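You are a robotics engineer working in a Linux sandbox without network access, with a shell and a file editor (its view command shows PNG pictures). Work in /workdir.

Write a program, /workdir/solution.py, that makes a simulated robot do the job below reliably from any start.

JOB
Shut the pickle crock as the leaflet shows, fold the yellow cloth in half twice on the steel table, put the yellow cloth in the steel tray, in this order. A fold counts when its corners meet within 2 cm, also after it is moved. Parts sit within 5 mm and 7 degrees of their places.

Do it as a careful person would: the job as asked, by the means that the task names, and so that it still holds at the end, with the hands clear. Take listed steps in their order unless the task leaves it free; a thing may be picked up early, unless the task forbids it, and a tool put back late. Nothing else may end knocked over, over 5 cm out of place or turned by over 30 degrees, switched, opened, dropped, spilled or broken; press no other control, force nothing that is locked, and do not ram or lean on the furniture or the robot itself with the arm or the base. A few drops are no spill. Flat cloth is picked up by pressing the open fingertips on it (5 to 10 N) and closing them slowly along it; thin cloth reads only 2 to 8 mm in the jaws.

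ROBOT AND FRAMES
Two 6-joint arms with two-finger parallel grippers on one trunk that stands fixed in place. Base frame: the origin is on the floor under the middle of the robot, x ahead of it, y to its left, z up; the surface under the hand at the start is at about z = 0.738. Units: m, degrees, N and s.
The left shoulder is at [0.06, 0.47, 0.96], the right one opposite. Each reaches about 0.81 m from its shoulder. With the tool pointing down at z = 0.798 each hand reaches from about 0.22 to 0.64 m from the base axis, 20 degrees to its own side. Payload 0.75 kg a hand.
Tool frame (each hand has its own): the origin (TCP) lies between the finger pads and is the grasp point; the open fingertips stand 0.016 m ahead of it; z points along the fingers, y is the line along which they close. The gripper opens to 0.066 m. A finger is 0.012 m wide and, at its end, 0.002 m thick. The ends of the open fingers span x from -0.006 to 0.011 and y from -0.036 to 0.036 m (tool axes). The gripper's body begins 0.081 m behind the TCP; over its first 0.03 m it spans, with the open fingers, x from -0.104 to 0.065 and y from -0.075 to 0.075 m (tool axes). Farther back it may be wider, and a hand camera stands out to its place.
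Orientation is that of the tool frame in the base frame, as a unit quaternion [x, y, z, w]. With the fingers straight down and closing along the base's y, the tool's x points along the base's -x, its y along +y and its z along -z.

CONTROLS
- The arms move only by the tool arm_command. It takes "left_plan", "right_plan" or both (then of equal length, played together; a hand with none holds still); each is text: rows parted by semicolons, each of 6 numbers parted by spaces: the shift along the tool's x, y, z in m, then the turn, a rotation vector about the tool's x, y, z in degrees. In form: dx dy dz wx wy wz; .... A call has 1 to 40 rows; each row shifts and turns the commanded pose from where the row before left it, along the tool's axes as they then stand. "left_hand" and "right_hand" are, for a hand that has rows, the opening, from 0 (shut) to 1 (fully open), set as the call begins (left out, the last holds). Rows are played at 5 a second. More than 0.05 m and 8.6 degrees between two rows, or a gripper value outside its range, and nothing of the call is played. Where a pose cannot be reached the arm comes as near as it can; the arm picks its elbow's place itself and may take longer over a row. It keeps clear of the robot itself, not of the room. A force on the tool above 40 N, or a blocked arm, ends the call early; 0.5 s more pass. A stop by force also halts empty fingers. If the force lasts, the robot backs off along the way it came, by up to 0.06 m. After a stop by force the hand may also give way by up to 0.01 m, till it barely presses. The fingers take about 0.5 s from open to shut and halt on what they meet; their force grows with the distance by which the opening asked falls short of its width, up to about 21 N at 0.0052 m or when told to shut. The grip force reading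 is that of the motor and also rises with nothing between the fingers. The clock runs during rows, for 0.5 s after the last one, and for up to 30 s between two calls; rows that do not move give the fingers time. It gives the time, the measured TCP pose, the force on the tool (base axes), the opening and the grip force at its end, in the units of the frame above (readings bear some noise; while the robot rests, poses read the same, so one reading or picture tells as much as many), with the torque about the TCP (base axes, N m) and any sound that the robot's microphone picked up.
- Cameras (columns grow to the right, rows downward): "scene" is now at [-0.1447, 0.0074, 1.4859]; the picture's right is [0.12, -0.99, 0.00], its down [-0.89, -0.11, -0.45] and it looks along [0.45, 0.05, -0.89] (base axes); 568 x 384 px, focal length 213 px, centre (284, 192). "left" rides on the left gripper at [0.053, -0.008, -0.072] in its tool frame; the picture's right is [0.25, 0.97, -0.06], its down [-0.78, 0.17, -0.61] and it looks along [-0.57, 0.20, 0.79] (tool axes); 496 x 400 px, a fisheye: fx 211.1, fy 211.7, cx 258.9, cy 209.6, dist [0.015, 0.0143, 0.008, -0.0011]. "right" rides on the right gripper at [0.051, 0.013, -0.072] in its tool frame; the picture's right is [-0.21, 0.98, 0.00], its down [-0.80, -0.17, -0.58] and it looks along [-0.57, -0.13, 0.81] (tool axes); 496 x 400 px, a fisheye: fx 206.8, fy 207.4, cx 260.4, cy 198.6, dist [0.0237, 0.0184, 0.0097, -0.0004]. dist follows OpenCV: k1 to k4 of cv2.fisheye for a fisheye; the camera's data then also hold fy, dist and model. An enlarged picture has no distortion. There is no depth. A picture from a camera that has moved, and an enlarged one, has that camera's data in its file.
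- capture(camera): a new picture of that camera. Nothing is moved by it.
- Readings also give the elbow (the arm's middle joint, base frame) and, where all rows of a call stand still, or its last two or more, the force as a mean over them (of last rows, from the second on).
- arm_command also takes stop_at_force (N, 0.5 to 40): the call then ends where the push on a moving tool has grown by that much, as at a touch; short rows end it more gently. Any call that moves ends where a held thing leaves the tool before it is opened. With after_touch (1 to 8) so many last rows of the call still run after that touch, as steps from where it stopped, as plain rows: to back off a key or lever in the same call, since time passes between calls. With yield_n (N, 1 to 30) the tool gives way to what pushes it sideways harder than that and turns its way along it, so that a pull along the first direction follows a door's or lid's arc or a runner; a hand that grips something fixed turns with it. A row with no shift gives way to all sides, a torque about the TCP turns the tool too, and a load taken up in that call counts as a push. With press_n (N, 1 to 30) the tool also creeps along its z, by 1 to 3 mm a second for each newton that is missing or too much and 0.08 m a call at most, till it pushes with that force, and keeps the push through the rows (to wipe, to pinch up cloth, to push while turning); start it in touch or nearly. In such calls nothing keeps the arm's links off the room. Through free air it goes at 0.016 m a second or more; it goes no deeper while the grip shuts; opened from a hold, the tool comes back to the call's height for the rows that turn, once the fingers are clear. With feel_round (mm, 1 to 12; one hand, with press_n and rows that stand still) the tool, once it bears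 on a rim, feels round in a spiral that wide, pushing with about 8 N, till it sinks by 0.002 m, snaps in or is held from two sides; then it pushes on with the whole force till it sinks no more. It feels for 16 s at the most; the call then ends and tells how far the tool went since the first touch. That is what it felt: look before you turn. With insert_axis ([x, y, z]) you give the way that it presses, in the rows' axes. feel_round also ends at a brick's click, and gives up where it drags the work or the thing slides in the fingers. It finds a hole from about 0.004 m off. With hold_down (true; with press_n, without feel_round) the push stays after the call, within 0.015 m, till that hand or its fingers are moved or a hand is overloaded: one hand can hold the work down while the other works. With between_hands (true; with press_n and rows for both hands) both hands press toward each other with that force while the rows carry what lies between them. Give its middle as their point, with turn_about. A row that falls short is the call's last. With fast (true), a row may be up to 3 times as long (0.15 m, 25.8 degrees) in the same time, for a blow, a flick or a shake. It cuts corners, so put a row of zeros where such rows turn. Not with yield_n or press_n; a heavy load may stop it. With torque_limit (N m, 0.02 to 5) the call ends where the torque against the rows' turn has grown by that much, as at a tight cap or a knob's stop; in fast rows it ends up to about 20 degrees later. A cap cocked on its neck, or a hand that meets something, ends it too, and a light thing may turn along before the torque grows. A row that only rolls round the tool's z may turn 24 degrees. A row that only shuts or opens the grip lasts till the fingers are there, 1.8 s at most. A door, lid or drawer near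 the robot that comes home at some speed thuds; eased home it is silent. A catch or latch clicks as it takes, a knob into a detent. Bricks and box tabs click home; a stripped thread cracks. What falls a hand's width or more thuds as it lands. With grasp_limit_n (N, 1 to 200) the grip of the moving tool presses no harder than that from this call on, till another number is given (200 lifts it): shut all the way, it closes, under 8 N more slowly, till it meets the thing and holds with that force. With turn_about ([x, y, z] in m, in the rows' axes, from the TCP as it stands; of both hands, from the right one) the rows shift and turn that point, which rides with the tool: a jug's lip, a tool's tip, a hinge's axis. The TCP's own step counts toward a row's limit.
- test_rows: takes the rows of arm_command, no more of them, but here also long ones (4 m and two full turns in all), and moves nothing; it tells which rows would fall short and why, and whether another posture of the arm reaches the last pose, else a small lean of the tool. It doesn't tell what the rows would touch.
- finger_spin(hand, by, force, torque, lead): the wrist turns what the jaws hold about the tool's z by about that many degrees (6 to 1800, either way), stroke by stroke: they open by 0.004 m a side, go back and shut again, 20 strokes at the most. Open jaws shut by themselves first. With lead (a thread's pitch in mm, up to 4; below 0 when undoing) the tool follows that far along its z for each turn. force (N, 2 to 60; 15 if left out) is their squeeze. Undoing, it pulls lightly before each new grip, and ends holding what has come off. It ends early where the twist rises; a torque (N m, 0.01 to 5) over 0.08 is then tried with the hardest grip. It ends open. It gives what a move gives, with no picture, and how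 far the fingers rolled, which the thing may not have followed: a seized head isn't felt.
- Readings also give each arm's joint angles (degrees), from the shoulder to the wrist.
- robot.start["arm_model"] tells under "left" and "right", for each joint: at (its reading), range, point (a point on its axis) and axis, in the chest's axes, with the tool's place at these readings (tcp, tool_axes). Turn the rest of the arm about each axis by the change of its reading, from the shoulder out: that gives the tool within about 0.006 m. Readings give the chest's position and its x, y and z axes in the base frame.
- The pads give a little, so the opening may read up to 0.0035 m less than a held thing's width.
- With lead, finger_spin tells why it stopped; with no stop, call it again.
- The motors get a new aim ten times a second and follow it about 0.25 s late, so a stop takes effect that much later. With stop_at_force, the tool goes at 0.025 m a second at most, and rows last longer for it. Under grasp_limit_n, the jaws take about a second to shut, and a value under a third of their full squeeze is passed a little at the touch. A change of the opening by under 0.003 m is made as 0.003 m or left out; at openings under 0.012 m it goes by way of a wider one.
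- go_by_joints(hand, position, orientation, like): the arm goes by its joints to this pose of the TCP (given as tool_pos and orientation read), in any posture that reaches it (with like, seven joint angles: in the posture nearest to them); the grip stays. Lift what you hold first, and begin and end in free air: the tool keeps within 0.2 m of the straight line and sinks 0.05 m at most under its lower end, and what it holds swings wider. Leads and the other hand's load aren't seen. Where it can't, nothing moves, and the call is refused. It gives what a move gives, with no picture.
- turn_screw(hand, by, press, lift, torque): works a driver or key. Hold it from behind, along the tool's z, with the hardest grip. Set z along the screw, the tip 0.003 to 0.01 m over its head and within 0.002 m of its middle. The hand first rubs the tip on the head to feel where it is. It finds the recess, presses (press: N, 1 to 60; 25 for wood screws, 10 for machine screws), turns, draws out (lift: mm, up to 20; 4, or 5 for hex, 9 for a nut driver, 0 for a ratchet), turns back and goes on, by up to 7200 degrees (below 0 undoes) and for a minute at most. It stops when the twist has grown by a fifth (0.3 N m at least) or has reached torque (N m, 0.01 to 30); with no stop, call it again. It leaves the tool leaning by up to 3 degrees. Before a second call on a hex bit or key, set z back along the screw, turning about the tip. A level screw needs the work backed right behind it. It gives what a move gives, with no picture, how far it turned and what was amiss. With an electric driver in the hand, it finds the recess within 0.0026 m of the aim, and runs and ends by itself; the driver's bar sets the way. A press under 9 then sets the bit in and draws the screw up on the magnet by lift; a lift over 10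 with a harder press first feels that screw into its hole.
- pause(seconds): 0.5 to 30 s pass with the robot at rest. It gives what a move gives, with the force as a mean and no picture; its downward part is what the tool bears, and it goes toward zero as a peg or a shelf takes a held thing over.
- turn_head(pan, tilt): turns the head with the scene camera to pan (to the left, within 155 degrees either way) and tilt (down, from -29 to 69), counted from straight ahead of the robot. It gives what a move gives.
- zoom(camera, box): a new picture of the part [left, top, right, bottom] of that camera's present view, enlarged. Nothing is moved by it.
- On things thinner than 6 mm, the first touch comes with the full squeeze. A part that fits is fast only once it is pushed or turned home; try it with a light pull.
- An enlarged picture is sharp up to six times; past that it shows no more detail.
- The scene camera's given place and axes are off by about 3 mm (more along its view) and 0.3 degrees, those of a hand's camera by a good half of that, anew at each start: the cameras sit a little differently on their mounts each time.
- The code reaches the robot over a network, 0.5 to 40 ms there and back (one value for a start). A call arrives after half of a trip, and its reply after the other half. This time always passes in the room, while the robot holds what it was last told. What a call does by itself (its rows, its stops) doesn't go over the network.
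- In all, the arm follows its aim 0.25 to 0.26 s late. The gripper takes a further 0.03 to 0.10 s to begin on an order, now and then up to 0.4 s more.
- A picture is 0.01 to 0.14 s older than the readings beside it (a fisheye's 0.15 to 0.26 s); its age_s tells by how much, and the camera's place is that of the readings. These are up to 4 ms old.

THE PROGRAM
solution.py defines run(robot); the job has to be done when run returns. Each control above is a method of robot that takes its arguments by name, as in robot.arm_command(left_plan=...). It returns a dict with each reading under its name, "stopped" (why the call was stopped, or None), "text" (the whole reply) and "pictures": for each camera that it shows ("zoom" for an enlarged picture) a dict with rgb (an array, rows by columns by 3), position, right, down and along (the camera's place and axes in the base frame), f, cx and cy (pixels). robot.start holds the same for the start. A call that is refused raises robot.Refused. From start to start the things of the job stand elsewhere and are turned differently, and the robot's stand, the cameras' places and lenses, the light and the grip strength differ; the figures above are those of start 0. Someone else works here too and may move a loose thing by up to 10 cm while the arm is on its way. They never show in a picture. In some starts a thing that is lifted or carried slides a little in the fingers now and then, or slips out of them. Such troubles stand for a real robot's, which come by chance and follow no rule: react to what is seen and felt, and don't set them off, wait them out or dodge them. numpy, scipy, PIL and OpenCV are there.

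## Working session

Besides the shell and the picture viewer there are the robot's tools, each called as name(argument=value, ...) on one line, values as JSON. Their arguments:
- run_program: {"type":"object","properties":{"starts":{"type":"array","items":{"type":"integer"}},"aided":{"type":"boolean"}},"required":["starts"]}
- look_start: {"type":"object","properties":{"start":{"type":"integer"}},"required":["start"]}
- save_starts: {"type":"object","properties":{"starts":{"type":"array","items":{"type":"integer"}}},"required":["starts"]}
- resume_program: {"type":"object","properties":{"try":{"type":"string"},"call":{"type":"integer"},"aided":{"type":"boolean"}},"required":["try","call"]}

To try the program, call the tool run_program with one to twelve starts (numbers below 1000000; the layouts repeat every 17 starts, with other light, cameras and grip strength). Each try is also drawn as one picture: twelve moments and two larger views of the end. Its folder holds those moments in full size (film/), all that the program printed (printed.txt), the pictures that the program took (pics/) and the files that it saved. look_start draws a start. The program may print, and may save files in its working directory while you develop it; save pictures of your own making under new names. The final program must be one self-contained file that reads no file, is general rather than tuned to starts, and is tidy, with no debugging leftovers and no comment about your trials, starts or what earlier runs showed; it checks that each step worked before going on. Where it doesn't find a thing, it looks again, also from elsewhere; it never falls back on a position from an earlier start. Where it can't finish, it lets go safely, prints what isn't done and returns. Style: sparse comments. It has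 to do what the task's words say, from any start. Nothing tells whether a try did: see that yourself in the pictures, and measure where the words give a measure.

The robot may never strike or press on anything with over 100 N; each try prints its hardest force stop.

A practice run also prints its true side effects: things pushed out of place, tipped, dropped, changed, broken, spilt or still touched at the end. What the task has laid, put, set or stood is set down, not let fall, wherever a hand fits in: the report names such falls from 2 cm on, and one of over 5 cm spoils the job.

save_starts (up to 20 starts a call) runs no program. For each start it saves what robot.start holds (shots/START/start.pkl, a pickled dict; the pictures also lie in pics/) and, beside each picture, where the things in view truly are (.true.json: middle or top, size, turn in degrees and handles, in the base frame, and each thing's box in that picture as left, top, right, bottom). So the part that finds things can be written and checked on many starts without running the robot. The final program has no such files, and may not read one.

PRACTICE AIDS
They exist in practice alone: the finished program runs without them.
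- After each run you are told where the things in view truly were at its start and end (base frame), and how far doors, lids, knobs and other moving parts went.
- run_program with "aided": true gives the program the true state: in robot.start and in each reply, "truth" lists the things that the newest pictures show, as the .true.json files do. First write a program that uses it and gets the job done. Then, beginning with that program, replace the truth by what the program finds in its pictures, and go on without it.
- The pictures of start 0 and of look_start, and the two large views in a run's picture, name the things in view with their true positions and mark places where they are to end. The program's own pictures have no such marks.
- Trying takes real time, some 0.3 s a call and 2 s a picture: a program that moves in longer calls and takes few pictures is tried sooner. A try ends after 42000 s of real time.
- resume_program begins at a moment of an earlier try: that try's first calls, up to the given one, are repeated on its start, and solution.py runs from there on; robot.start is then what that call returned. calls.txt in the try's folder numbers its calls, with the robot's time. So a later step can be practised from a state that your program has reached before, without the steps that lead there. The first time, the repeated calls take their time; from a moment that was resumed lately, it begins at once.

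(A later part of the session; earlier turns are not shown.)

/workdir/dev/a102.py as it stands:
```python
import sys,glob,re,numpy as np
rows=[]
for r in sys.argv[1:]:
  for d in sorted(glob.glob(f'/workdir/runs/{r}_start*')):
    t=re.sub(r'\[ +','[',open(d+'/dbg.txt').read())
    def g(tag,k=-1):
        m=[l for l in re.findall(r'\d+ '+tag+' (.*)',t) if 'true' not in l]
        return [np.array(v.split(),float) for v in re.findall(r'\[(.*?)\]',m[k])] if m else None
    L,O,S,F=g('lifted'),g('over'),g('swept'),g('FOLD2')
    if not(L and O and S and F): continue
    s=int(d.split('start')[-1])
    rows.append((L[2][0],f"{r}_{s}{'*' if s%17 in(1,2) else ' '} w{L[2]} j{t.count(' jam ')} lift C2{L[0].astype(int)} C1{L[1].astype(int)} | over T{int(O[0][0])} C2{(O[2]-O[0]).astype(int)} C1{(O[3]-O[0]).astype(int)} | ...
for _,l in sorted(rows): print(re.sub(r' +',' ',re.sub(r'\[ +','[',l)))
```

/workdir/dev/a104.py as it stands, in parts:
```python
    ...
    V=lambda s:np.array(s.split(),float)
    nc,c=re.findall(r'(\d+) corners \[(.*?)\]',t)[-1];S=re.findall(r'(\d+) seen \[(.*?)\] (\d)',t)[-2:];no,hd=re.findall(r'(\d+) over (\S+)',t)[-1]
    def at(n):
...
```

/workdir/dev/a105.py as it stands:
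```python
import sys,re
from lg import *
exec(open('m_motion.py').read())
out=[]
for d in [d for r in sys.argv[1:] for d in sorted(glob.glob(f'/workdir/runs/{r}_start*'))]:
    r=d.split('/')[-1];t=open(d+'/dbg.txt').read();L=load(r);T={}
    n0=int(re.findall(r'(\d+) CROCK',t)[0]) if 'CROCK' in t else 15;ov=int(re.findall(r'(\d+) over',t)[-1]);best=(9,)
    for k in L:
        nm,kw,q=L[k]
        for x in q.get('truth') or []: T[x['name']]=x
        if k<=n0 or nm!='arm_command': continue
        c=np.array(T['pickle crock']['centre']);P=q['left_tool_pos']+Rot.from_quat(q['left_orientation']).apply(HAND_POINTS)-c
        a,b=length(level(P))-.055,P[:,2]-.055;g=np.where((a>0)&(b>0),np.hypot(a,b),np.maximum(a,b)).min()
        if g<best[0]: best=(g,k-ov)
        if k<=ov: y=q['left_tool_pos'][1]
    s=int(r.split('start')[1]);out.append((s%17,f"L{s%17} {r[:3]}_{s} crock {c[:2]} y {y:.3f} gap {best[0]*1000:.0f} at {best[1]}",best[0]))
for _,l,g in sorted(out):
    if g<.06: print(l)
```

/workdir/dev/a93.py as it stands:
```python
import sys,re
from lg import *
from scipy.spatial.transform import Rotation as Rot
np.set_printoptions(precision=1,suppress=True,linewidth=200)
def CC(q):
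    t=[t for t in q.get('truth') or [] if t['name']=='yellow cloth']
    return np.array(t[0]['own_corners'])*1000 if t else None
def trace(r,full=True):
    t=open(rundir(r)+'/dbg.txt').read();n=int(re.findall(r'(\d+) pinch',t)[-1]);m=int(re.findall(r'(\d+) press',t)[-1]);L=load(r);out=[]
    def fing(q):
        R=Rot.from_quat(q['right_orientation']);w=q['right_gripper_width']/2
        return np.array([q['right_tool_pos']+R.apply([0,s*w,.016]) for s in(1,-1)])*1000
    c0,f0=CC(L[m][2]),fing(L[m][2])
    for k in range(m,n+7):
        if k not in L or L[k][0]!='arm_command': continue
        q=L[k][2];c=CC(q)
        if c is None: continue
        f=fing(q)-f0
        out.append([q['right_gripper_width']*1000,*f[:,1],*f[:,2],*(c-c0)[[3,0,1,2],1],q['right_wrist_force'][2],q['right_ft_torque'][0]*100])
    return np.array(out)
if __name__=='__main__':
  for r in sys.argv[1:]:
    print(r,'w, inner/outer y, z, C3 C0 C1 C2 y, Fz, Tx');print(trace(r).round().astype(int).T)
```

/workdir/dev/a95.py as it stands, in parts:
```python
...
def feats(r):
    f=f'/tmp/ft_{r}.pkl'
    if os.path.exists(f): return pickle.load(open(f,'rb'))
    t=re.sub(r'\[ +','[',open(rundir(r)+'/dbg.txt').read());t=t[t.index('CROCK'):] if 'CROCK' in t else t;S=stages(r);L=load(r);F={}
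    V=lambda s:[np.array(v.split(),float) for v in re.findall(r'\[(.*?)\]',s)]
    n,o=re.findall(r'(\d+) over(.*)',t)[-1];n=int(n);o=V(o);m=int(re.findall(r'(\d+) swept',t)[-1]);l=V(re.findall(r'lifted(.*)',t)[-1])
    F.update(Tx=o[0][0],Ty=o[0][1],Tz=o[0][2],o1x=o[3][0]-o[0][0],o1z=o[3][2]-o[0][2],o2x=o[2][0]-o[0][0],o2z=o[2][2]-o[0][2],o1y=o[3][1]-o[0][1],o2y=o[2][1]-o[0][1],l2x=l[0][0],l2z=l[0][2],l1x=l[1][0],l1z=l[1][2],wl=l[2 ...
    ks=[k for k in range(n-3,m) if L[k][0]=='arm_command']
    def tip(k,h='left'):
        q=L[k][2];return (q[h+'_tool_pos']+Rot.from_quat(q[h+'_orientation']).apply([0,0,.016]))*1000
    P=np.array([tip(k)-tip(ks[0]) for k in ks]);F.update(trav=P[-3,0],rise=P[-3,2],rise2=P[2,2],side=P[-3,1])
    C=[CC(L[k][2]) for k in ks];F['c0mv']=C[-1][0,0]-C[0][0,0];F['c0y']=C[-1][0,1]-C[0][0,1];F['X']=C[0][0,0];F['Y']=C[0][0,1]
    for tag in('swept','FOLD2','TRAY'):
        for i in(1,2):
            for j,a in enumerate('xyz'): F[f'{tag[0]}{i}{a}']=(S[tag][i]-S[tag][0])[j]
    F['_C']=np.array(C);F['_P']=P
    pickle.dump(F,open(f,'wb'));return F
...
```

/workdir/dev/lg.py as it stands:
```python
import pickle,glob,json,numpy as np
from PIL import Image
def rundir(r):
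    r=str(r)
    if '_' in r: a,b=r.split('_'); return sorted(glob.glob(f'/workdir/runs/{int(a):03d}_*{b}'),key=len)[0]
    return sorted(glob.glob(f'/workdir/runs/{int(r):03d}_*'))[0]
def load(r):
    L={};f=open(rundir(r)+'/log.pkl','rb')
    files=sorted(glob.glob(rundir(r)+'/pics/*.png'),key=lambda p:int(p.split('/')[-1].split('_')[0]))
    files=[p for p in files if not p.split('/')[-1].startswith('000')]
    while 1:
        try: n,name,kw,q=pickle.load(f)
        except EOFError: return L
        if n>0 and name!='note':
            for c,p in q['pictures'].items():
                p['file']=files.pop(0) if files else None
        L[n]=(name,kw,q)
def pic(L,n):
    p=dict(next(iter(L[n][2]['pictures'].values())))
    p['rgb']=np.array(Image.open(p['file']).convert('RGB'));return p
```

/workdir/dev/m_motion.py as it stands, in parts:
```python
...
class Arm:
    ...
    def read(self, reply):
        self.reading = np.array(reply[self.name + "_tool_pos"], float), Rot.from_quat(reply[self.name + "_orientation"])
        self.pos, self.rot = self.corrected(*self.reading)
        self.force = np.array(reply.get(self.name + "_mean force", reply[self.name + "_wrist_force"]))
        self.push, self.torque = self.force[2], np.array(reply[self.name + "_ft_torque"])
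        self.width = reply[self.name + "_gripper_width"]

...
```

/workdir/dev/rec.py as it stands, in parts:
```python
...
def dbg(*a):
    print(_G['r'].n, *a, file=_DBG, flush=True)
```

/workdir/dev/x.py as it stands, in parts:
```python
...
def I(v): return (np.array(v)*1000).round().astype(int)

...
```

run_program(starts=[135,136,139,140,141,142,143,144,145,146,147,148], aided=true)

```text
start 135: the program ran to its end; ended at 234 s after 162 calls; force stops 0; side effects: none; picture: runs/118_start135/film.png
truly, at the start (base frame, m): wooden disc middle [0.464, 0.429, 0.771], turned -78.0 degrees; stone ring middle [0.56, 0.26, 0.759], turned -91.0 degrees; stone ring middle [0.733, 0.344, 0.751], turned -164.0 degrees; crock lid middle [0.418, 0.288, 0.771], turned -91.0 degrees; yellow cloth middle [0.513, -0.01, 0.743], its own corners [[0.376, 0.194, 0.743], [0.355, -0.202, 0.747], [0.653, -0.215, 0.743], [0.67, 0.183, 0.744]], 100% lying open; steel table top [0.671, -0.006, 0.743], turned -91.0 degrees; cloth tray top [0.503, -0.324, 0.747], turned -89.0 degrees; crock work board middle [0.523, 0.333, 0.747], turned -91.0 degrees; pickle crock middle [0.627, 0.373, 0.8], turned -91.0 degrees; steel tray middle [0.503, -0.324, 0.754], turned -89.0 degrees
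truly, at the end (base frame, m): wooden disc middle [0.464, 0.429, 0.771], turned -78.0 degrees; stone ring middle [0.56, 0.26, 0.759], turned -91.0 degrees; stone ring middle [0.733, 0.344, 0.751], turned -164.0 degrees; crock lid middle [0.418, 0.288, 0.771], turned -91.0 degrees; yellow cloth middle [0.459, 0.076, 0.749], its own corners [[0.557, 0.137, 0.744], [0.565, 0.139, 0.752], [0.552, 0.136, 0.756], [0.56, 0.133, 0.743]], 26% lying open; steel table top [0.671, -0.006, 0.743], turned -91.0 degrees; cloth tray top [0.503, -0.324, 0.747], turned -89.0 degrees; crock work board middle [0.523, 0.333, 0.747], turned -91.0 degrees; steel tray middle [0.503, -0.324, 0.754], turned -89.0 degrees; pickle crock middle [0.627, 0.373, 0.8], turned -91.0 degrees; pickle crock leaflet middle [0.85, -0.017, 0.875], turned -100.0 degrees

start 136: the program ran to its end; ended at 329 s after 227 calls; force stops 0; side effects: none; picture: runs/118_start136/film.png
truly, at the start (base frame, m): wooden disc middle [0.398, 0.345, 0.767], turned -89.0 degrees; stone ring middle [0.528, 0.217, 0.755], turned -78.0 degrees; stone ring middle [0.599, 0.233, 0.752], turned -84.0 degrees; crock lid middle [0.32, 0.242, 0.767], turned -89.0 degrees; yellow cloth middle [0.428, -0.04, 0.739], its own corners [[0.29, 0.163, 0.739], [0.27, -0.233, 0.743], [0.568, -0.244, 0.739], [0.584, 0.153, 0.739]], 100% lying open; steel table top [0.585, -0.041, 0.738], turned -89.0 degrees; cloth tray top [0.464, -0.397, 0.742], turned -103.0 degrees; pickle crock middle [0.525, 0.335, 0.796], turned -89.0 degrees; crock work board middle [0.423, 0.291, 0.742], turned -89.0 degrees; steel tray middle [0.464, -0.397, 0.749], turned -103.0 degrees
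truly, at the end (base frame, m): wooden disc middle [0.398, 0.345, 0.767], turned -89.0 degrees; stone ring middle [0.528, 0.217, 0.755], turned -78.0 degrees; stone ring middle [0.599, 0.233, 0.752], turned -84.0 degrees; crock lid middle [0.32, 0.242, 0.767], turned -89.0 degrees; yellow cloth middle [0.452, -0.403, 0.749], its own corners [[0.553, -0.354, 0.744], [0.57, -0.358, 0.749], [0.56, -0.365, 0.758], [0.555, -0.357, 0.743]], 25% lying open; steel table top [0.585, -0.041, 0.738], turned -89.0 degrees; cloth tray top [0.464, -0.397, 0.742], turned -103.0 degrees; steel tray middle [0.464, -0.397, 0.749], turned -103.0 degrees; pickle crock middle [0.525, 0.335, 0.796], turned -89.0 degrees; crock work board middle [0.423, 0.291, 0.742], turned -89.0 degrees

start 139: the program ran to its end; ended at 329 s after 227 calls; force stops 0; side effects: none; picture: runs/118_start139/film.png
truly, at the start (base frame, m): wooden disc middle [0.399, 0.475, 0.763], turned 176.0 degrees; stone ring middle [0.506, 0.306, 0.751], turned -91.0 degrees; stone ring middle [0.57, 0.29, 0.751], turned -165.0 degrees; crock lid middle [0.355, 0.323, 0.763], turned -85.0 degrees; yellow cloth middle [0.515, 0.042, 0.735], its own corners [[0.351, 0.224, 0.735], [0.387, -0.171, 0.739], [0.683, -0.141, 0.735], [0.644, 0.254, 0.736]], 100% lying open; steel table top [0.637, 0.058, 0.735], turned -85.0 degrees; cloth tray top [0.548, -0.275, 0.739], turned -81.0 degrees; crock work board middle [0.454, 0.379, 0.739], turned -85.0 degrees; pickle crock middle [0.553, 0.429, 0.792], turned -85.0 degrees
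truly, at the end (base frame, m): wooden disc middle [0.399, 0.475, 0.763], turned 176.0 degrees; stone ring middle [0.506, 0.306, 0.751], turned -91.0 degrees; stone ring middle [0.57, 0.29, 0.751], turned -165.0 degrees; crock lid middle [0.355, 0.323, 0.763], turned -85.0 degrees; yellow cloth middle [0.552, -0.274, 0.746], its own corners [[0.621, -0.19, 0.741], [0.645, -0.186, 0.743], [0.642, -0.195, 0.751], [0.622, -0.191, 0.739]], 25% lying open; steel table top [0.637, 0.058, 0.735], turned -85.0 degrees; cloth tray top [0.548, -0.275, 0.739], turned -81.0 degrees; pickle crock middle [0.553, 0.429, 0.792], turned -85.0 degrees; crock work board middle [0.454, 0.379, 0.739], turned -85.0 degrees

start 140: the program ran to its end; ended at 355 s after 237 calls; force stops 0; side effects: none; picture: runs/118_start140/film.png
truly, at the start (base frame, m): wooden disc middle [0.449, 0.383, 0.765], turned -85.0 degrees; stone ring middle [0.465, 0.249, 0.753], turned 122.0 degrees; stone ring middle [0.652, 0.248, 0.751], turned 105.0 degrees; crock lid middle [0.379, 0.274, 0.765], turned -85.0 degrees; yellow cloth middle [0.555, -0.011, 0.737], its own corners [[0.394, 0.175, 0.737], [0.422, -0.221, 0.741], [0.719, -0.196, 0.737], [0.687, 0.2, 0.737]], 100% lying open; steel table top [0.664, 0.012, 0.736], turned -85.0 degrees; cloth tray top [0.581, -0.352, 0.74], turned -100.0 degrees; pickle crock middle [0.576, 0.382, 0.794], turned -85.0 degrees; crock work board middle [0.478, 0.33, 0.74], turned -85.0 degrees; steel tray middle [0.581, -0.352, 0.747], turned -100.0 degrees
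truly, at the end (base frame, m): wooden disc middle [0.449, 0.383, 0.765], turned -85.0 degrees; stone ring middle [0.465, 0.249, 0.753], turned 122.0 degrees; stone ring middle [0.652, 0.248, 0.751], turned 105.0 degrees; crock lid middle [0.379, 0.274, 0.765], turned -85.0 degrees; yellow cloth middle [0.57, -0.348, 0.747], its own corners [[0.666, -0.3, 0.743], [0.687, -0.31, 0.741], [0.683, -0.307, 0.748], [0.668, -0.296, 0.741]], 25% lying open; steel table top [0.664, 0.012, 0.736], turned -85.0 degrees; cloth tray top [0.581, -0.352, 0.74], turned -100.0 degrees; pickle crock middle [0.576, 0.382, 0.794], turned -85.0 degrees; crock work board middle [0.478, 0.33, 0.74], turned -85.0 degrees; steel tray middle [0.581, -0.352, 0.747], turned -100.0 degrees

start 141: the program ran to its end; ended at 485 s after 358 calls; force stops 0; side effects: none; picture: runs/118_start141/film.png
truly, at the start (base frame, m): wooden disc middle [0.353, 0.369, 0.775], turned -75.0 degrees; stone ring middle [0.469, 0.216, 0.763], turned -86.0 degrees; stone ring middle [0.568, 0.213, 0.763], turned -21.0 degrees; crock lid middle [0.326, 0.231, 0.775], turned -86.0 degrees; yellow cloth middle [0.465, -0.062, 0.747], its own corners [[0.312, 0.13, 0.747], [0.324, -0.267, 0.751], [0.622, -0.254, 0.747], [0.606, 0.143, 0.748]], 100% lying open; steel table top [0.605, -0.038, 0.746], turned -86.0 degrees; cloth tray top [0.458, -0.4, 0.75], turned -92.0 degrees; crock work board middle [0.426, 0.285, 0.75], turned -86.0 degrees; pickle crock middle [0.526, 0.334, 0.804], turned -86.0 degrees
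truly, at the end (base frame, m): wooden disc middle [0.353, 0.369, 0.775], turned -75.0 degrees; stone ring middle [0.469, 0.216, 0.763], turned -86.0 degrees; stone ring middle [0.568, 0.213, 0.763], turned -21.0 degrees; crock lid middle [0.326, 0.231, 0.775], turned -86.0 degrees; yellow cloth middle [0.462, -0.41, 0.757], its own corners [[0.543, -0.337, 0.752], [0.569, -0.34, 0.758], [0.562, -0.35, 0.759], [0.545, -0.34, 0.751]], 26% lying open; steel table top [0.605, -0.038, 0.746], turned -86.0 degrees; cloth tray top [0.458, -0.4, 0.75], turned -92.0 degrees; steel tray middle [0.458, -0.4, 0.757], turned -92.0 degrees; pickle crock middle [0.526, 0.334, 0.804], turned -86.0 degrees; crock work board middle [0.426, 0.285, 0.75], turned -86.0 degrees
Trying again: the lower layer is not in the fingers
Trying again: the lower layer is not in the fingers

start 142: the program ran to its end; ended at 1208 s after 751 calls; force stops 0; side effects: drying cloth is still touched; picture: runs/118_start142/film.png
truly, at the start (base frame, m): wooden disc middle [0.354, 0.387, 0.771], turned -78.0 degrees; stone ring middle [0.524, 0.215, 0.76], turned -93.0 degrees; stone ring middle [0.597, 0.225, 0.76], turned -164.0 degrees; crock lid middle [0.369, 0.231, 0.772], turned -84.0 degrees; yellow cloth middle [0.543, -0.055, 0.744], its own corners [[0.38, 0.129, 0.744], [0.412, -0.267, 0.748], [0.709, -0.238, 0.744], [0.676, 0.15, 0.744]], 100% lying open; steel table top [0.655, -0.031, 0.743], turned -84.0 degrees; cloth tray top [0.577, -0.367, 0.747], turned -89.0 degrees; crock work board middle [0.468, 0.288, 0.747], turned -84.0 degrees; pickle crock middle [0.566, 0.339, 0.801], turned -84.0 degrees
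truly, at the end (base frame, m): wooden disc middle [0.354, 0.387, 0.771], turned -78.0 degrees; stone ring middle [0.524, 0.215, 0.76], turned -93.0 degrees; stone ring middle [0.597, 0.225, 0.76], turned -164.0 degrees; crock lid middle [0.369, 0.231, 0.772], turned -84.0 degrees; yellow cloth middle [0.525, -0.004, 0.752], its own corners [[0.642, 0.124, 0.745], [0.423, 0.078, 0.75], [0.42, 0.074, 0.744], [0.645, 0.114, 0.744]], 36% lying open; steel table top [0.655, -0.031, 0.743], turned -84.0 degrees; crock work board middle [0.468, 0.288, 0.747], turned -84.0 degrees; pickle crock middle [0.566, 0.339, 0.801], turned -84.0 degrees; steel tray middle [0.577, -0.367, 0.754], turned -89.0 degrees; pickle crock leaflet middle [0.741, -0.135, 0.876], turned -47.0 degrees
Trying again: the cloth does not lie as it should
Trying again: the cloth does not lie as it should
Trying again: the cloth does not lie as it should
Trying again: the cloth's edge is not where it was
Trying again: the cloth's edge is not where it was
Trying again: the cloth's edge is not where it was
Trying again: the cloth's edge is not where it was
Trying again: the cloth's edge is not where it was
Trying again: the cloth's edge is not where it was
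Trying again: the cloth's edge is not where it was
Trying again: the cloth's edge is not where it was

start 143: the program ran to its end; ended at 352 s after 237 calls; force stops 0; side effects: none; picture: runs/118_start143/film.png
truly, at the start (base frame, m): wooden disc middle [0.34, 0.374, 0.763], turned -16.0 degrees; stone ring middle [0.484, 0.213, 0.751], turned -84.0 degrees; stone ring middle [0.572, 0.192, 0.751], turned -179.0 degrees; crock lid middle [0.357, 0.229, 0.763], turned -85.0 degrees; yellow cloth middle [0.496, -0.047, 0.736], its own corners [[0.332, 0.136, 0.736], [0.366, -0.259, 0.739], [0.663, -0.231, 0.736], [0.626, 0.165, 0.736]], 100% lying open; steel table top [0.641, -0.035, 0.735], turned -85.0 degrees; cloth tray top [0.502, -0.391, 0.739], turned -77.0 degrees; crock work board middle [0.456, 0.285, 0.739], turned -85.0 degrees; pickle crock middle [0.555, 0.336, 0.792], turned -85.0 degrees
truly, at the end (base frame, m): wooden disc middle [0.34, 0.374, 0.763], turned -16.0 degrees; stone ring middle [0.484, 0.213, 0.751], turned -84.0 degrees; stone ring middle [0.572, 0.192, 0.751], turned -179.0 degrees; crock lid middle [0.357, 0.229, 0.763], turned -85.0 degrees; yellow cloth middle [0.514, -0.396, 0.746], its own corners [[0.579, -0.305, 0.741], [0.6, -0.305, 0.748], [0.597, -0.314, 0.752], [0.581, -0.307, 0.74]], 25% lying open; steel table top [0.641, -0.035, 0.735], turned -85.0 degrees; cloth tray top [0.502, -0.391, 0.739], turned -77.0 degrees; steel tray middle [0.502, -0.391, 0.746], turned -77.0 degrees; pickle crock middle [0.555, 0.336, 0.792], turned -85.0 degrees; crock work board middle [0.456, 0.285, 0.739], turned -85.0 degrees

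start 144: the program ran to its end; ended at 364 s after 250 calls; force stops 0; side effects: none; picture: runs/118_start144/film.png
truly, at the start (base frame, m): wooden disc middle [0.459, 0.389, 0.765], turned -90.0 degrees; stone ring middle [0.471, 0.258, 0.752], turned 86.0 degrees; stone ring middle [0.642, 0.259, 0.752], turned 176.0 degrees; crock lid middle [0.379, 0.287, 0.764], turned -90.0 degrees; yellow cloth middle [0.495, -0.01, 0.737], its own corners [[0.352, 0.189, 0.737], [0.342, -0.207, 0.74], [0.64, -0.211, 0.737], [0.647, 0.186, 0.737]], 100% lying open; steel table top [0.638, -0.001, 0.736], turned -90.0 degrees; cloth tray top [0.502, -0.33, 0.74], turned -88.0 degrees; crock work board middle [0.483, 0.334, 0.74], turned -90.0 degrees; pickle crock middle [0.586, 0.376, 0.793], turned -90.0 degrees; steel tray middle [0.502, -0.33, 0.747], turned -88.0 degrees
truly, at the end (base frame, m): wooden disc middle [0.459, 0.389, 0.765], turned -90.0 degrees; stone ring middle [0.471, 0.258, 0.752], turned 86.0 degrees; stone ring middle [0.642, 0.259, 0.752], turned 176.0 degrees; crock lid middle [0.379, 0.287, 0.764], turned -90.0 degrees; yellow cloth middle [0.502, -0.335, 0.747], its own corners [[0.579, -0.256, 0.742], [0.599, -0.253, 0.752], [0.597, -0.273, 0.761], [0.581, -0.259, 0.741]], 25% lying open; steel table top [0.638, -0.001, 0.736], turned -90.0 degrees; cloth tray top [0.502, -0.33, 0.74], turned -88.0 degrees; crock work board middle [0.483, 0.334, 0.74], turned -90.0 degrees; steel tray middle [0.502, -0.33, 0.747], turned -88.0 degrees; pickle crock middle [0.586, 0.376, 0.793], turned -90.0 degrees

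start 145: the program ran to its end; ended at 393 s after 261 calls; force stops 0; side effects: none; picture: runs/118_start145/film.png
truly, at the start (base frame, m): wooden disc middle [0.426, 0.297, 0.767], turned -110.0 degrees; stone ring middle [0.441, 0.129, 0.755], turned -9.0 degrees; stone ring middle [0.627, 0.124, 0.751], turned 57.0 degrees; crock lid middle [0.338, 0.17, 0.767], turned -95.0 degrees; yellow cloth middle [0.425, -0.126, 0.739], its own corners [[0.296, 0.083, 0.739], [0.258, -0.312, 0.743], [0.555, -0.337, 0.739], [0.59, 0.059, 0.74]], 100% lying open; steel table top [0.569, -0.141, 0.738], turned -95.0 degrees; cloth tray top [0.423, -0.456, 0.742], turned -94.0 degrees; crock work board middle [0.446, 0.207, 0.742], turned -95.0 degrees; pickle crock middle [0.552, 0.239, 0.796], turned -95.0 degrees; steel tray middle [0.423, -0.456, 0.749], turned -94.0 degrees; pickle crock leaflet middle [0.761, -0.095, 0.871], turned -95.0 degrees
truly, at the end (base frame, m): wooden disc middle [0.426, 0.297, 0.767], turned -110.0 degrees; stone ring middle [0.441, 0.129, 0.755], turned -9.0 degrees; stone ring middle [0.627, 0.124, 0.751], turned 57.0 degrees; crock lid middle [0.338, 0.17, 0.767], turned -95.0 degrees; yellow cloth middle [0.428, -0.464, 0.75], its own corners [[0.504, -0.377, 0.743], [0.537, -0.404, 0.754], [0.516, -0.409, 0.751], [0.517, -0.4, 0.743]], 27% lying open; steel table top [0.569, -0.141, 0.738], turned -95.0 degrees; cloth tray top [0.423, -0.456, 0.742], turned -94.0 degrees; steel tray middle [0.423, -0.456, 0.749], turned -94.0 degrees
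Trying again: a pose is out of reach

start 146: the program ran to its end; ended at 328 s after 226 calls; force stops 0; side effects: none; picture: runs/118_start146/film.png
truly, at the start (base frame, m): wooden disc middle [0.352, 0.491, 0.768], turned -148.0 degrees; stone ring middle [0.457, 0.341, 0.756], turned -83.0 degrees; stone ring middle [0.591, 0.335, 0.755], turned -127.0 degrees; crock lid middle [0.313, 0.35, 0.768], turned -83.0 degrees; yellow cloth middle [0.447, 0.067, 0.74], its own corners [[0.281, 0.248, 0.74], [0.319, -0.146, 0.744], [0.615, -0.114, 0.74], [0.574, 0.281, 0.741]], 100% lying open; steel table top [0.603, 0.094, 0.74], turned -83.0 degrees; cloth tray top [0.457, -0.294, 0.743], turned -89.0 degrees; crock work board middle [0.411, 0.408, 0.743], turned -83.0 degrees; pickle crock middle [0.508, 0.462, 0.797], turned -83.0 degrees; steel tray middle [0.457, -0.294, 0.75], turned -89.0 degrees
truly, at the end (base frame, m): wooden disc middle [0.352, 0.491, 0.768], turned -148.0 degrees; stone ring middle [0.457, 0.341, 0.756], turned -83.0 degrees; stone ring middle [0.591, 0.335, 0.755], turned -127.0 degrees; crock lid middle [0.313, 0.35, 0.768], turned -83.0 degrees; yellow cloth middle [0.453, -0.302, 0.75], its own corners [[0.537, -0.228, 0.746], [0.549, -0.225, 0.752], [0.544, -0.225, 0.758], [0.538, -0.228, 0.744]], 25% lying open; steel table top [0.603, 0.094, 0.74], turned -83.0 degrees; cloth tray top [0.457, -0.294, 0.743], turned -89.0 degrees; pickle crock middle [0.508, 0.462, 0.797], turned -83.0 degrees; crock work board middle [0.411, 0.408, 0.743], turned -83.0 degrees; steel tray middle [0.457, -0.294, 0.75], turned -89.0 degrees

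start 147: the program ran to its end; ended at 295 s after 212 calls; force stops 0; side effects: none; picture: runs/118_start147/film.png
truly, at the start (base frame, m): wooden disc middle [0.419, 0.402, 0.776], turned -52.0 degrees; stone ring middle [0.464, 0.201, 0.764], turned -52.0 degrees; stone ring middle [0.698, 0.21, 0.756], turned 47.0 degrees; crock lid middle [0.37, 0.258, 0.776], turned -94.0 degrees; yellow cloth middle [0.448, -0.043, 0.749], its own corners [[0.315, 0.163, 0.749], [0.285, -0.232, 0.752], [0.582, -0.251, 0.749], [0.609, 0.146, 0.749]], 100% lying open; steel table top [0.607, -0.048, 0.748], turned -94.0 degrees; cloth tray top [0.466, -0.378, 0.752], turned -105.0 degrees; crock work board middle [0.477, 0.297, 0.752], turned -94.0 degrees; pickle crock middle [0.583, 0.332, 0.805], turned -94.0 degrees; steel tray middle [0.466, -0.378, 0.759], turned -105.0 degrees
truly, at the end (base frame, m): wooden disc middle [0.419, 0.402, 0.776], turned -52.0 degrees; stone ring middle [0.464, 0.201, 0.764], turned -52.0 degrees; stone ring middle [0.698, 0.21, 0.756], turned 47.0 degrees; crock lid middle [0.37, 0.258, 0.776], turned -94.0 degrees; yellow cloth middle [0.453, -0.389, 0.76], its own corners [[0.546, -0.332, 0.754], [0.566, -0.334, 0.762], [0.556, -0.345, 0.769], [0.547, -0.333, 0.753]], 25% lying open; steel table top [0.607, -0.048, 0.748], turned -94.0 degrees; cloth tray top [0.466, -0.378, 0.752], turned -105.0 degrees; steel tray middle [0.466, -0.378, 0.759], turned -105.0 degrees; crock work board middle [0.477, 0.297, 0.752], turned -94.0 degrees; pickle crock middle [0.583, 0.332, 0.805], turned -94.0 degrees

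start 148: the program ran to its end; ended at 347 s after 243 calls; force stops 0; side effects: none; picture: runs/118_start148/film.png
truly, at the start (base frame, m): wooden disc middle [0.475, 0.448, 0.778], turned -96.0 degrees; stone ring middle [0.501, 0.3, 0.766], turned -44.0 degrees; stone ring middle [0.731, 0.301, 0.758], turned 173.0 degrees; crock lid middle [0.384, 0.355, 0.778], turned -96.0 degrees; yellow cloth middle [0.446, 0.055, 0.75], its own corners [[0.313, 0.261, 0.75], [0.285, -0.135, 0.754], [0.582, -0.152, 0.75], [0.607, 0.245, 0.751]], 100% lying open; steel table top [0.61, 0.041, 0.75], turned -96.0 degrees; cloth tray top [0.45, -0.283, 0.754], turned -106.0 degrees; crock work board middle [0.493, 0.39, 0.754], turned -96.0 degrees; steel tray middle [0.45, -0.283, 0.761], turned -106.0 degrees; pickle crock middle [0.6, 0.421, 0.807], turned -96.0 degrees
truly, at the end (base frame, m): wooden disc middle [0.475, 0.448, 0.778], turned -96.0 degrees; stone ring middle [0.501, 0.3, 0.766], turned -44.0 degrees; stone ring middle [0.731, 0.301, 0.758], turned 173.0 degrees; crock lid middle [0.384, 0.355, 0.778], turned -96.0 degrees; yellow cloth middle [0.44, -0.276, 0.758], its own corners [[0.536, -0.227, 0.756], [0.562, -0.236, 0.754], [0.553, -0.242, 0.758], [0.536, -0.226, 0.754]], 26% lying open; steel table top [0.61, 0.041, 0.75], turned -96.0 degrees; cloth tray top [0.45, -0.283, 0.754], turned -106.0 degrees; crock work board middle [0.493, 0.39, 0.754], turned -96.0 degrees; pickle crock middle [0.6, 0.421, 0.807], turned -96.0 degrees; steel tray middle [0.45, -0.283, 0.761], turned -106.0 degrees
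```

```bash
cd /workdir/dev; ./d4 118; python a102.py 118; grep -h "crowding" ../runs/118_*/dbg.txt | tr '\n' ';'; for d in ../runs/118_*; do grep " lead" $d/dbg.txt | head -1 | cut -d' ' -f3- | tr -s ' ' | tr '\n' ';'; done; python a105.py 118
```

```text
135 L16 [3.1 5.9] T[-51 -17 19] |156 [3 -4] [-5 -1] [8 2] z13 =16 ! < run:1501 Setback('a pose is out of reach')
136 L0 [3.2 4.5] T[-38 -20 19] |163 [3 -3] [9 2] [18 4] z12 =19 [4.3] |227 [2 -3] [7 -11] [17 -4] z20 =19
139 L3 [3.4 4.4] T[-33 -20 19] |158 [2 -4] [18 -4] [24 3] z11 =24 [4.2] |227 [1 -1] [21 -5] [24 4] z16 =24
140 L4 [3.2 4.6] T[-33 -22 19] |173 [4 -4] [15 11] [23 6] z7 =24 [4.9] |237 [2 4] [17 -7] [21 -10] z12 =24
141 L5 [2.1 4.8] !the lower layer is not in the fingers J8.1 J11.7 J11.0 J11.0 J10.6 [10.4 3.4] !the lower layer is not in the fingers [3.4 3.6] T[-52 -15 18] |296 [2 -5] [19 -11] [25 -4] z9 =26 [4.2] |358 [2 -3] [19 -13] [26 -3] z13 =27
142 L6 !the cloth does not lie as it should !the cloth does not lie as it should !the cloth does not lie as it should !the cloth's edge is not where it was !the cloth's edge is not where it was !the cloth's edge is not where it was !the cloth's edge is not where it was !the cloth's edge is not where it was !the cloth's edge is not where it was !the cloth's edge is not where it was !the cloth's edge is not where it was !tback("the cloth's edge is not where it was")
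143 L7 [4.5 3.2] T[-35 -20 20] |178 [3 -3] [12 -3] [21 -1] z13 =22 [6.1] |237 [2 -2] [18 -9] [21 0] z17 =23
144 L8 [3.2 3.8] T[-36 -18 21] |171 [3 -6] [12 -1] [18 9] z19 =23 [3.8] |250 [2 -3] [18 -17] [20 3] z25 =31
145 L9 !a pose is out of reach [3.3 3.9] T[-40 -51 19] |204 [22 -25] [20 -26] [43 -18] z11 =47 [3.7] |261 [13 -23] [12 -32] [33 -27] z13 =44
146 L10 [5. 6.2] T[-42 -21 20] |167 [2 -2] [8 4] [14 3] z14 =16 [4.] |226 [1 0] [7 3] [12 3] z19 =16
147 L11 [2.9 3.7] T[-41 -25 20] |153 [3 -5] [11 -7] [22 2] z16 =23 [4.3] |212 [1 -1] [10 -13] [20 -2] z21 =22
148 L12 [3. 3.] T[-27 -23 19] |166 [2 -4] [23 -1] [27 5] z8 =27 [5.7] |243 [0 1] [17 -15] [26 -9] z8 =28
118_147 w[2.9 3.7] j0 lift C2[-3 11 -5] C1[-12 14 2] | over T-41 C2[-4 18 -7] C1[-15 20 -2] | end C2[11 -7] C1[22 2] d63
118_148 w[3. 3.] j0 lift C2[-1 12 -1] C1[2 16 32] | over T-27 C2[-8 17 -3] C1[-14 22 30] | end C2[23 -1] C1[27 5] d54
118_135 w[3.1 5.7] j0 lift C2[-3 13 -4] C1[-12 14 2] | over T-51 C2[-7 19 -4] C1[-17 20 -2] | end C2[-5 -1] C1[8 2] d59
118_136 w[3.2 4.5] j0 lift C2[-1 14 7] C1[-8 18 8] | over T-38 C2[-4 18 6] C1[-12 21 5] | end C2[9 2] C1[18 4] d56
118_140 w[3.2 4.6] j0 lift C2[-2 19 4] C1[-2 7 21] | over T-33 C2[-3 23 3] C1[-8 10 20] | end C2[15 11] C1[23 6] d56
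118_144 w[3.2 3.8] j0 lift C2[-3 9 -3] C1[-10 16 7] | over T-36 C2[-3 12 -2] C1[-11 20 5] | end C2[12 -1] C1[18 9] d54
118_145 w[3.3 3.9] j0 lift C2[-1 7 13] C1[-6 18 8] | over T-40 C2[0 11 13] C1[-2 22 6] | end C2[20 -26] C1[43 -18] d83
118_139 w[3.4 4.4] j0 lift C2[1 11 3] C1[-7 17 6] | over T-33 C2[-2 15 2] C1[-10 20 2] | end C2[18 -4] C1[24 3] d57
118_141 w[3.4 3.6] j5 lift C2[-4 3 8] C1[-5 18 11] | over T-52 C2[-7 2 7] C1[-9 17 9] | end C2[19 -11] C1[25 -4] d77
118_143 w[4.6 3.2] j0 lift C2[-2 9 0] C1[-7 14 8] | over T-35 C2[-1 12 -1] C1[-9 16 5] | end C2[12 -3] C1[21 -1] d56
118_146 w[5. 5.9] j0 lift C2[-2 19 -3] C1[-11 17 3] | over T-42 C2[-4 24 -2] C1[-14 22 2] | end C2[8 4] C1[14 3] d56
73 crowding 35;102 crowding 18;117 crowding 33;135 crowding 31;157 crowding 29;174 crowding 28;195 crowding 28;210 crowding 28;228 crowding 27;250 crowding 24;267 crowding 24;296 crowding 22;320 crowding 22;343 crowding 24;361 crowding 17;383 crowding 17;400 crowding 17;421 crowding 18;442 crowding 58;464 crowding 35;489 crowding 29;513 crowding 30;541 crowding 31;567 crowding 35;582 crowding 29;618 crowding 28;648 crowding 29;665 crowding 31;78 crowding 58;93 crowding 9;[-2 0 -4] [4 1 2];[ 0 -2 0] [5 1 0];[ 4 -3 -1] [4 3 2];[-1 -1 -3] [4 4 1];[-1 2 -3] [7 2 3];[ 3 0 -2] [6 5 0];[ 0 -1 -1] [5 5 2];[ 5 -2 5] [6 7 4];[-1 -3 0] [3 2 4];[0 0 0] [6 2 0];[-4 -2 -1] [7 3 1];Traceback (most recent call last):
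  File "/workdir/dev/a105.py", line 7, in <module>
    n0=int(re.findall(r'(\d+) CROCK',t)[0]) if 'CROCK' in t else 15;ov=int(re.findall(r'(\d+) over',t)[-1]);best=(9,)
                                                                           ~~~~~~~~~~~~~~~~~~~~~~~~~~~^^^^
IndexError: list index out of range
```

```bash
cd /workdir/dev
cat > a106.py <<'E'
import sys,re
from lg import *
from a93 import CC,Rot
for d in [d for r in sys.argv[1:] for d in sorted(glob.glob(f'/workdir/runs/{r}_*'))]:
    r=d.split('/')[-1];t=re.sub(r'\[ +','[',open(d+'/dbg.txt').read());L=load(r)
    if ' swept ' not in t: continue
    V=lambda s:np.array(s.split(),int)
    nc,c=re.findall(r'(\d+) corners \[(.*?)\]',t)[-1];S=re.findall(r'(\d+) seen \[(.*?)\] (\d)',t)[-2:];no,hd,T=re.findall(r'(\d+) over (\S+) T \[(.*?)\]',t)[-1];ns=int(re.findall(r'(\d+) swept',t)[-1])
    ks=[k for k in range(int(nc)-3,ns) if L[k][0]=='arm_command'];C=np.array([CC(L[k][2]) for k in ks]);I=lambda v:' '.join('%d'%a for a in np.round(v))
    P=np.array([(L[k][2]['left_tool_pos']+Rot.from_quat(L[k][2]['left_orientation']).apply([0,0,.016]))*1000 for k in ks]);P+=V(T)+C[-8,0]-P[-8]-C[0,0]
    print(r.split('start')[1],'X',I(C[0,0,:2]),'hd',hd,'ce',V(c),'seen',V(S[1][1])[0],V(S[0][1])[1],'T',V(T)[:2],'C0x',I((C-C[0])[1:-2,0,0]),'y',I((C-C[0])[-8:-7,0,1]),'| Px',I(P[2:-2,0]),'z',I(P[2:-2,2]),'| C1',I((C[:,1]-C[0,0])[-8:,0]))
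E
python a106.py 118; grep -A12 -m1 crowding ../runs/118_start142/dbg.txt | cut -c1-120;  grep -A9 -m1 crowding ../runs/118_start145/dbg.txt | cut -c1-120; tail -5 ../runs/118_start135/dbg.txt
```

```text
135 X 523 140 hd 0 ce [2 5] seen 7 -8 T [-51 -17] C0x -1 3 27 26 27 27 27 27 27 y -8 | Px -47 -25 -25 -17 -11 -5 2 9 z 33 32 19 20 21 22 24 23 | C1 -42 -38 -26 -2 27 28 28 28
136 X 520 62 hd 0 ce [1 4] seen 0 -4 T [-38 -20] C0x 0 0 8 8 8 8 8 8 8 y -1 | Px -50 -31 -30 -23 -17 -11 -3 3 z 35 32 19 20 20 21 21 21 | C1 -42 -37 -22 18 18 18 18 18
139 X 526 121 hd 0 ce [3 3] seen -1 -2 T [-33 -20] C0x -1 -1 0 0 0 0 0 0 0 y 0 | Px -49 -33 -33 -26 -20 -14 -6 1 z 34 34 20 21 21 23 24 24 | C1 -43 -40 -24 20 20 20 20 20
140 X 513 144 hd 3 ce [1 5] seen -2 -3 T [-33 -22] C0x -1 -1 0 -3 -1 -1 -1 -1 -1 y 1 | Px -49 -36 -36 -26 -19 -14 -6 1 z 37 35 21 22 22 24 25 26 | C1 -43 -35 -18 20 20 20 20 20
141 X 500 56 hd 3 ce [2 5] seen 4 -2 T [-52 -15] C0x 0 1 23 22 22 22 22 22 22 y -4 | Px -53 -31 -30 -20 -14 -8 -1 6 z 33 33 18 19 19 20 22 22 | C1 -39 -33 -26 -12 -4 5 5 39
143 X 498 108 hd 3 ce [5 8] seen -3 -2 T [-35 -20] C0x -1 0 0 0 0 0 0 0 0 y 0 | Px -50 -36 -35 -24 -19 -13 -5 2 z 35 34 20 19 20 21 23 22 | C1 -44 -36 -19 11 13 14 14 14
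144 X 518 126 hd 6 ce [4 3] seen 0 -2 T [-36 -18] C0x 0 1 3 3 4 4 4 4 4 y 0 | Px -50 -34 -33 -24 -18 -12 -5 3 z 36 37 24 23 24 24 26 25 | C1 -44 -36 -25 14 14 14 14 15
145 X 497 50 hd 9 ce [  8 -10] seen -6 15 T [-40 -51] C0x -11 -1 8 13 14 14 14 14 14 y 6 | Px -38 -27 -27 -14 -10 -3 4 11 z 31 34 19 18 18 19 20 21 | C1 -24 -18 -8 4 28 47 45 49
146 X 513 73 hd 0 ce [1 0] seen 2 -5 T [-42 -21] C0x 0 2 8 8 8 8 8 8 8 y -3 | Px -50 -34 -34 -26 -20 -14 -7 0 z 32 34 20 21 22 24 24 24 | C1 -48 -40 -24 18 18 18 18 18
147 X 515 84 hd 2 ce [3 4] seen 2 -6 T [-41 -25] C0x 0 0 11 11 11 11 11 11 11 y -1 | Px -50 -30 -30 -21 -15 -10 -3 4 z 37 35 21 22 23 23 24 24 | C1 -45 -37 -27 -11 23 28 28 28
148 X 504 79 hd 3 ce [5 6] seen 5 -6 T [-27 -23] C0x 0 0 1 1 1 1 1 1 1 y 0 | Px -50 -26 -26 -15 -11 -4 3 10 z 35 34 19 21 21 22 23 23 | C1 -40 -35 -10 3 28 28 28 28
73 crowding 35
95 press 16 z1 r1
101 look [521  57] [380 142] 5.4 [ 7 49  2  5]
102 state [692 157   1] [  1 -12   1] [-366  -46    1] [-367  -42    8] 1
102 end -16 -4
102 crowding 18
110 press 6 z1 r1
116 look [523  57] [377 151] 6.2 [ 8 53  4  2]
117 state [689 155   1] [  2 -12   1] [-355  -45    1] [-355  -41    8] 1
117 end -8 -3
117 crowding 33
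128 press 9 z1 r-3
134 look [523  52] [373 149] 7.4 [10 49  6  1]
78 crowding 58
86 press 5 z1 r1
92 look [479 -51] [409 151] 3.0 [6 5 8 3]
93 state [660  33   2] [  5 -14   1] [-385  -19    1] [-389  -15    8] 1
93 end -4 2
93 crowding 9
108 press 9 z1 r1
109 STOP ['left hand out of reach, approached as far as the arm can: row 2 (row 2: joint 2 at its end (1 is at the shoul
109 SETBACK a pose is out of reach
112 look [474 -53] [403 151] 2.6 [6 5 2 3]
156 FOLD2 [ 3 -4] [-5 -1] [8 2] [ 1  9 13  0] 0.26 max 13 16
161 out 380 0.96
161 look [460  70] [193 151] -6.0 [2 5 2 3]
162 STOP ['right hand out of reach, approached as far as the arm can: row 19 (row 19: joint 2 at its end (1 is at the shoulder); short by 0.018 m and 0.0 degrees)']
162 send:202 < play:221 < move:224 < hover:1103 < press:1115 < slide:1310 < put_in_tray:1444 < main:1524 < run:1501 Setback('a pose is out of reach')
```

```bash
cd /workdir/dev; cat show.py | head -20; grep corners ../runs/118_start136/dbg.txt ../runs/118_start140/dbg.txt ../runs/117_start128/dbg.txt
```

```text
import sys
from lg import *; from mont import mont
# show.py cols scale run:n,n,n run:n..  (n may be a-b)
F=[]
for a in sys.argv[3:]:
    r,ns=a.split(':');L=load(r)
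    for n in ns.split(','):
        lo,hi=(n.split('-')*2)[:2]
        F+=[next(iter(L[k][2]['pictures'].values()))['file'] for k in range(int(lo),int(hi)+1) if k in L and L[k][2]['pictures']]
mont(F,'/workdir/v/a.png',int(sys.argv[1]),float(sys.argv[2]))
../runs/118_start136/dbg.txt:77 corners [-1  3]
../runs/118_start136/dbg.txt:108 corners [1 4]
../runs/118_start140/dbg.txt:83 corners [-1  0]
../runs/118_start140/dbg.txt:121 corners [1 5]
../runs/117_start128/dbg.txt:242 corners [1 2]
../runs/117_start128/dbg.txt:274 corners [6 4]
```

```bash
cd /workdir/dev; python show.py 3 0.7 118_start136:107 118_start140:120 117_start128:273 118_start142:101 118_start145:92 118_start140:81
```

```text
(no output)
```

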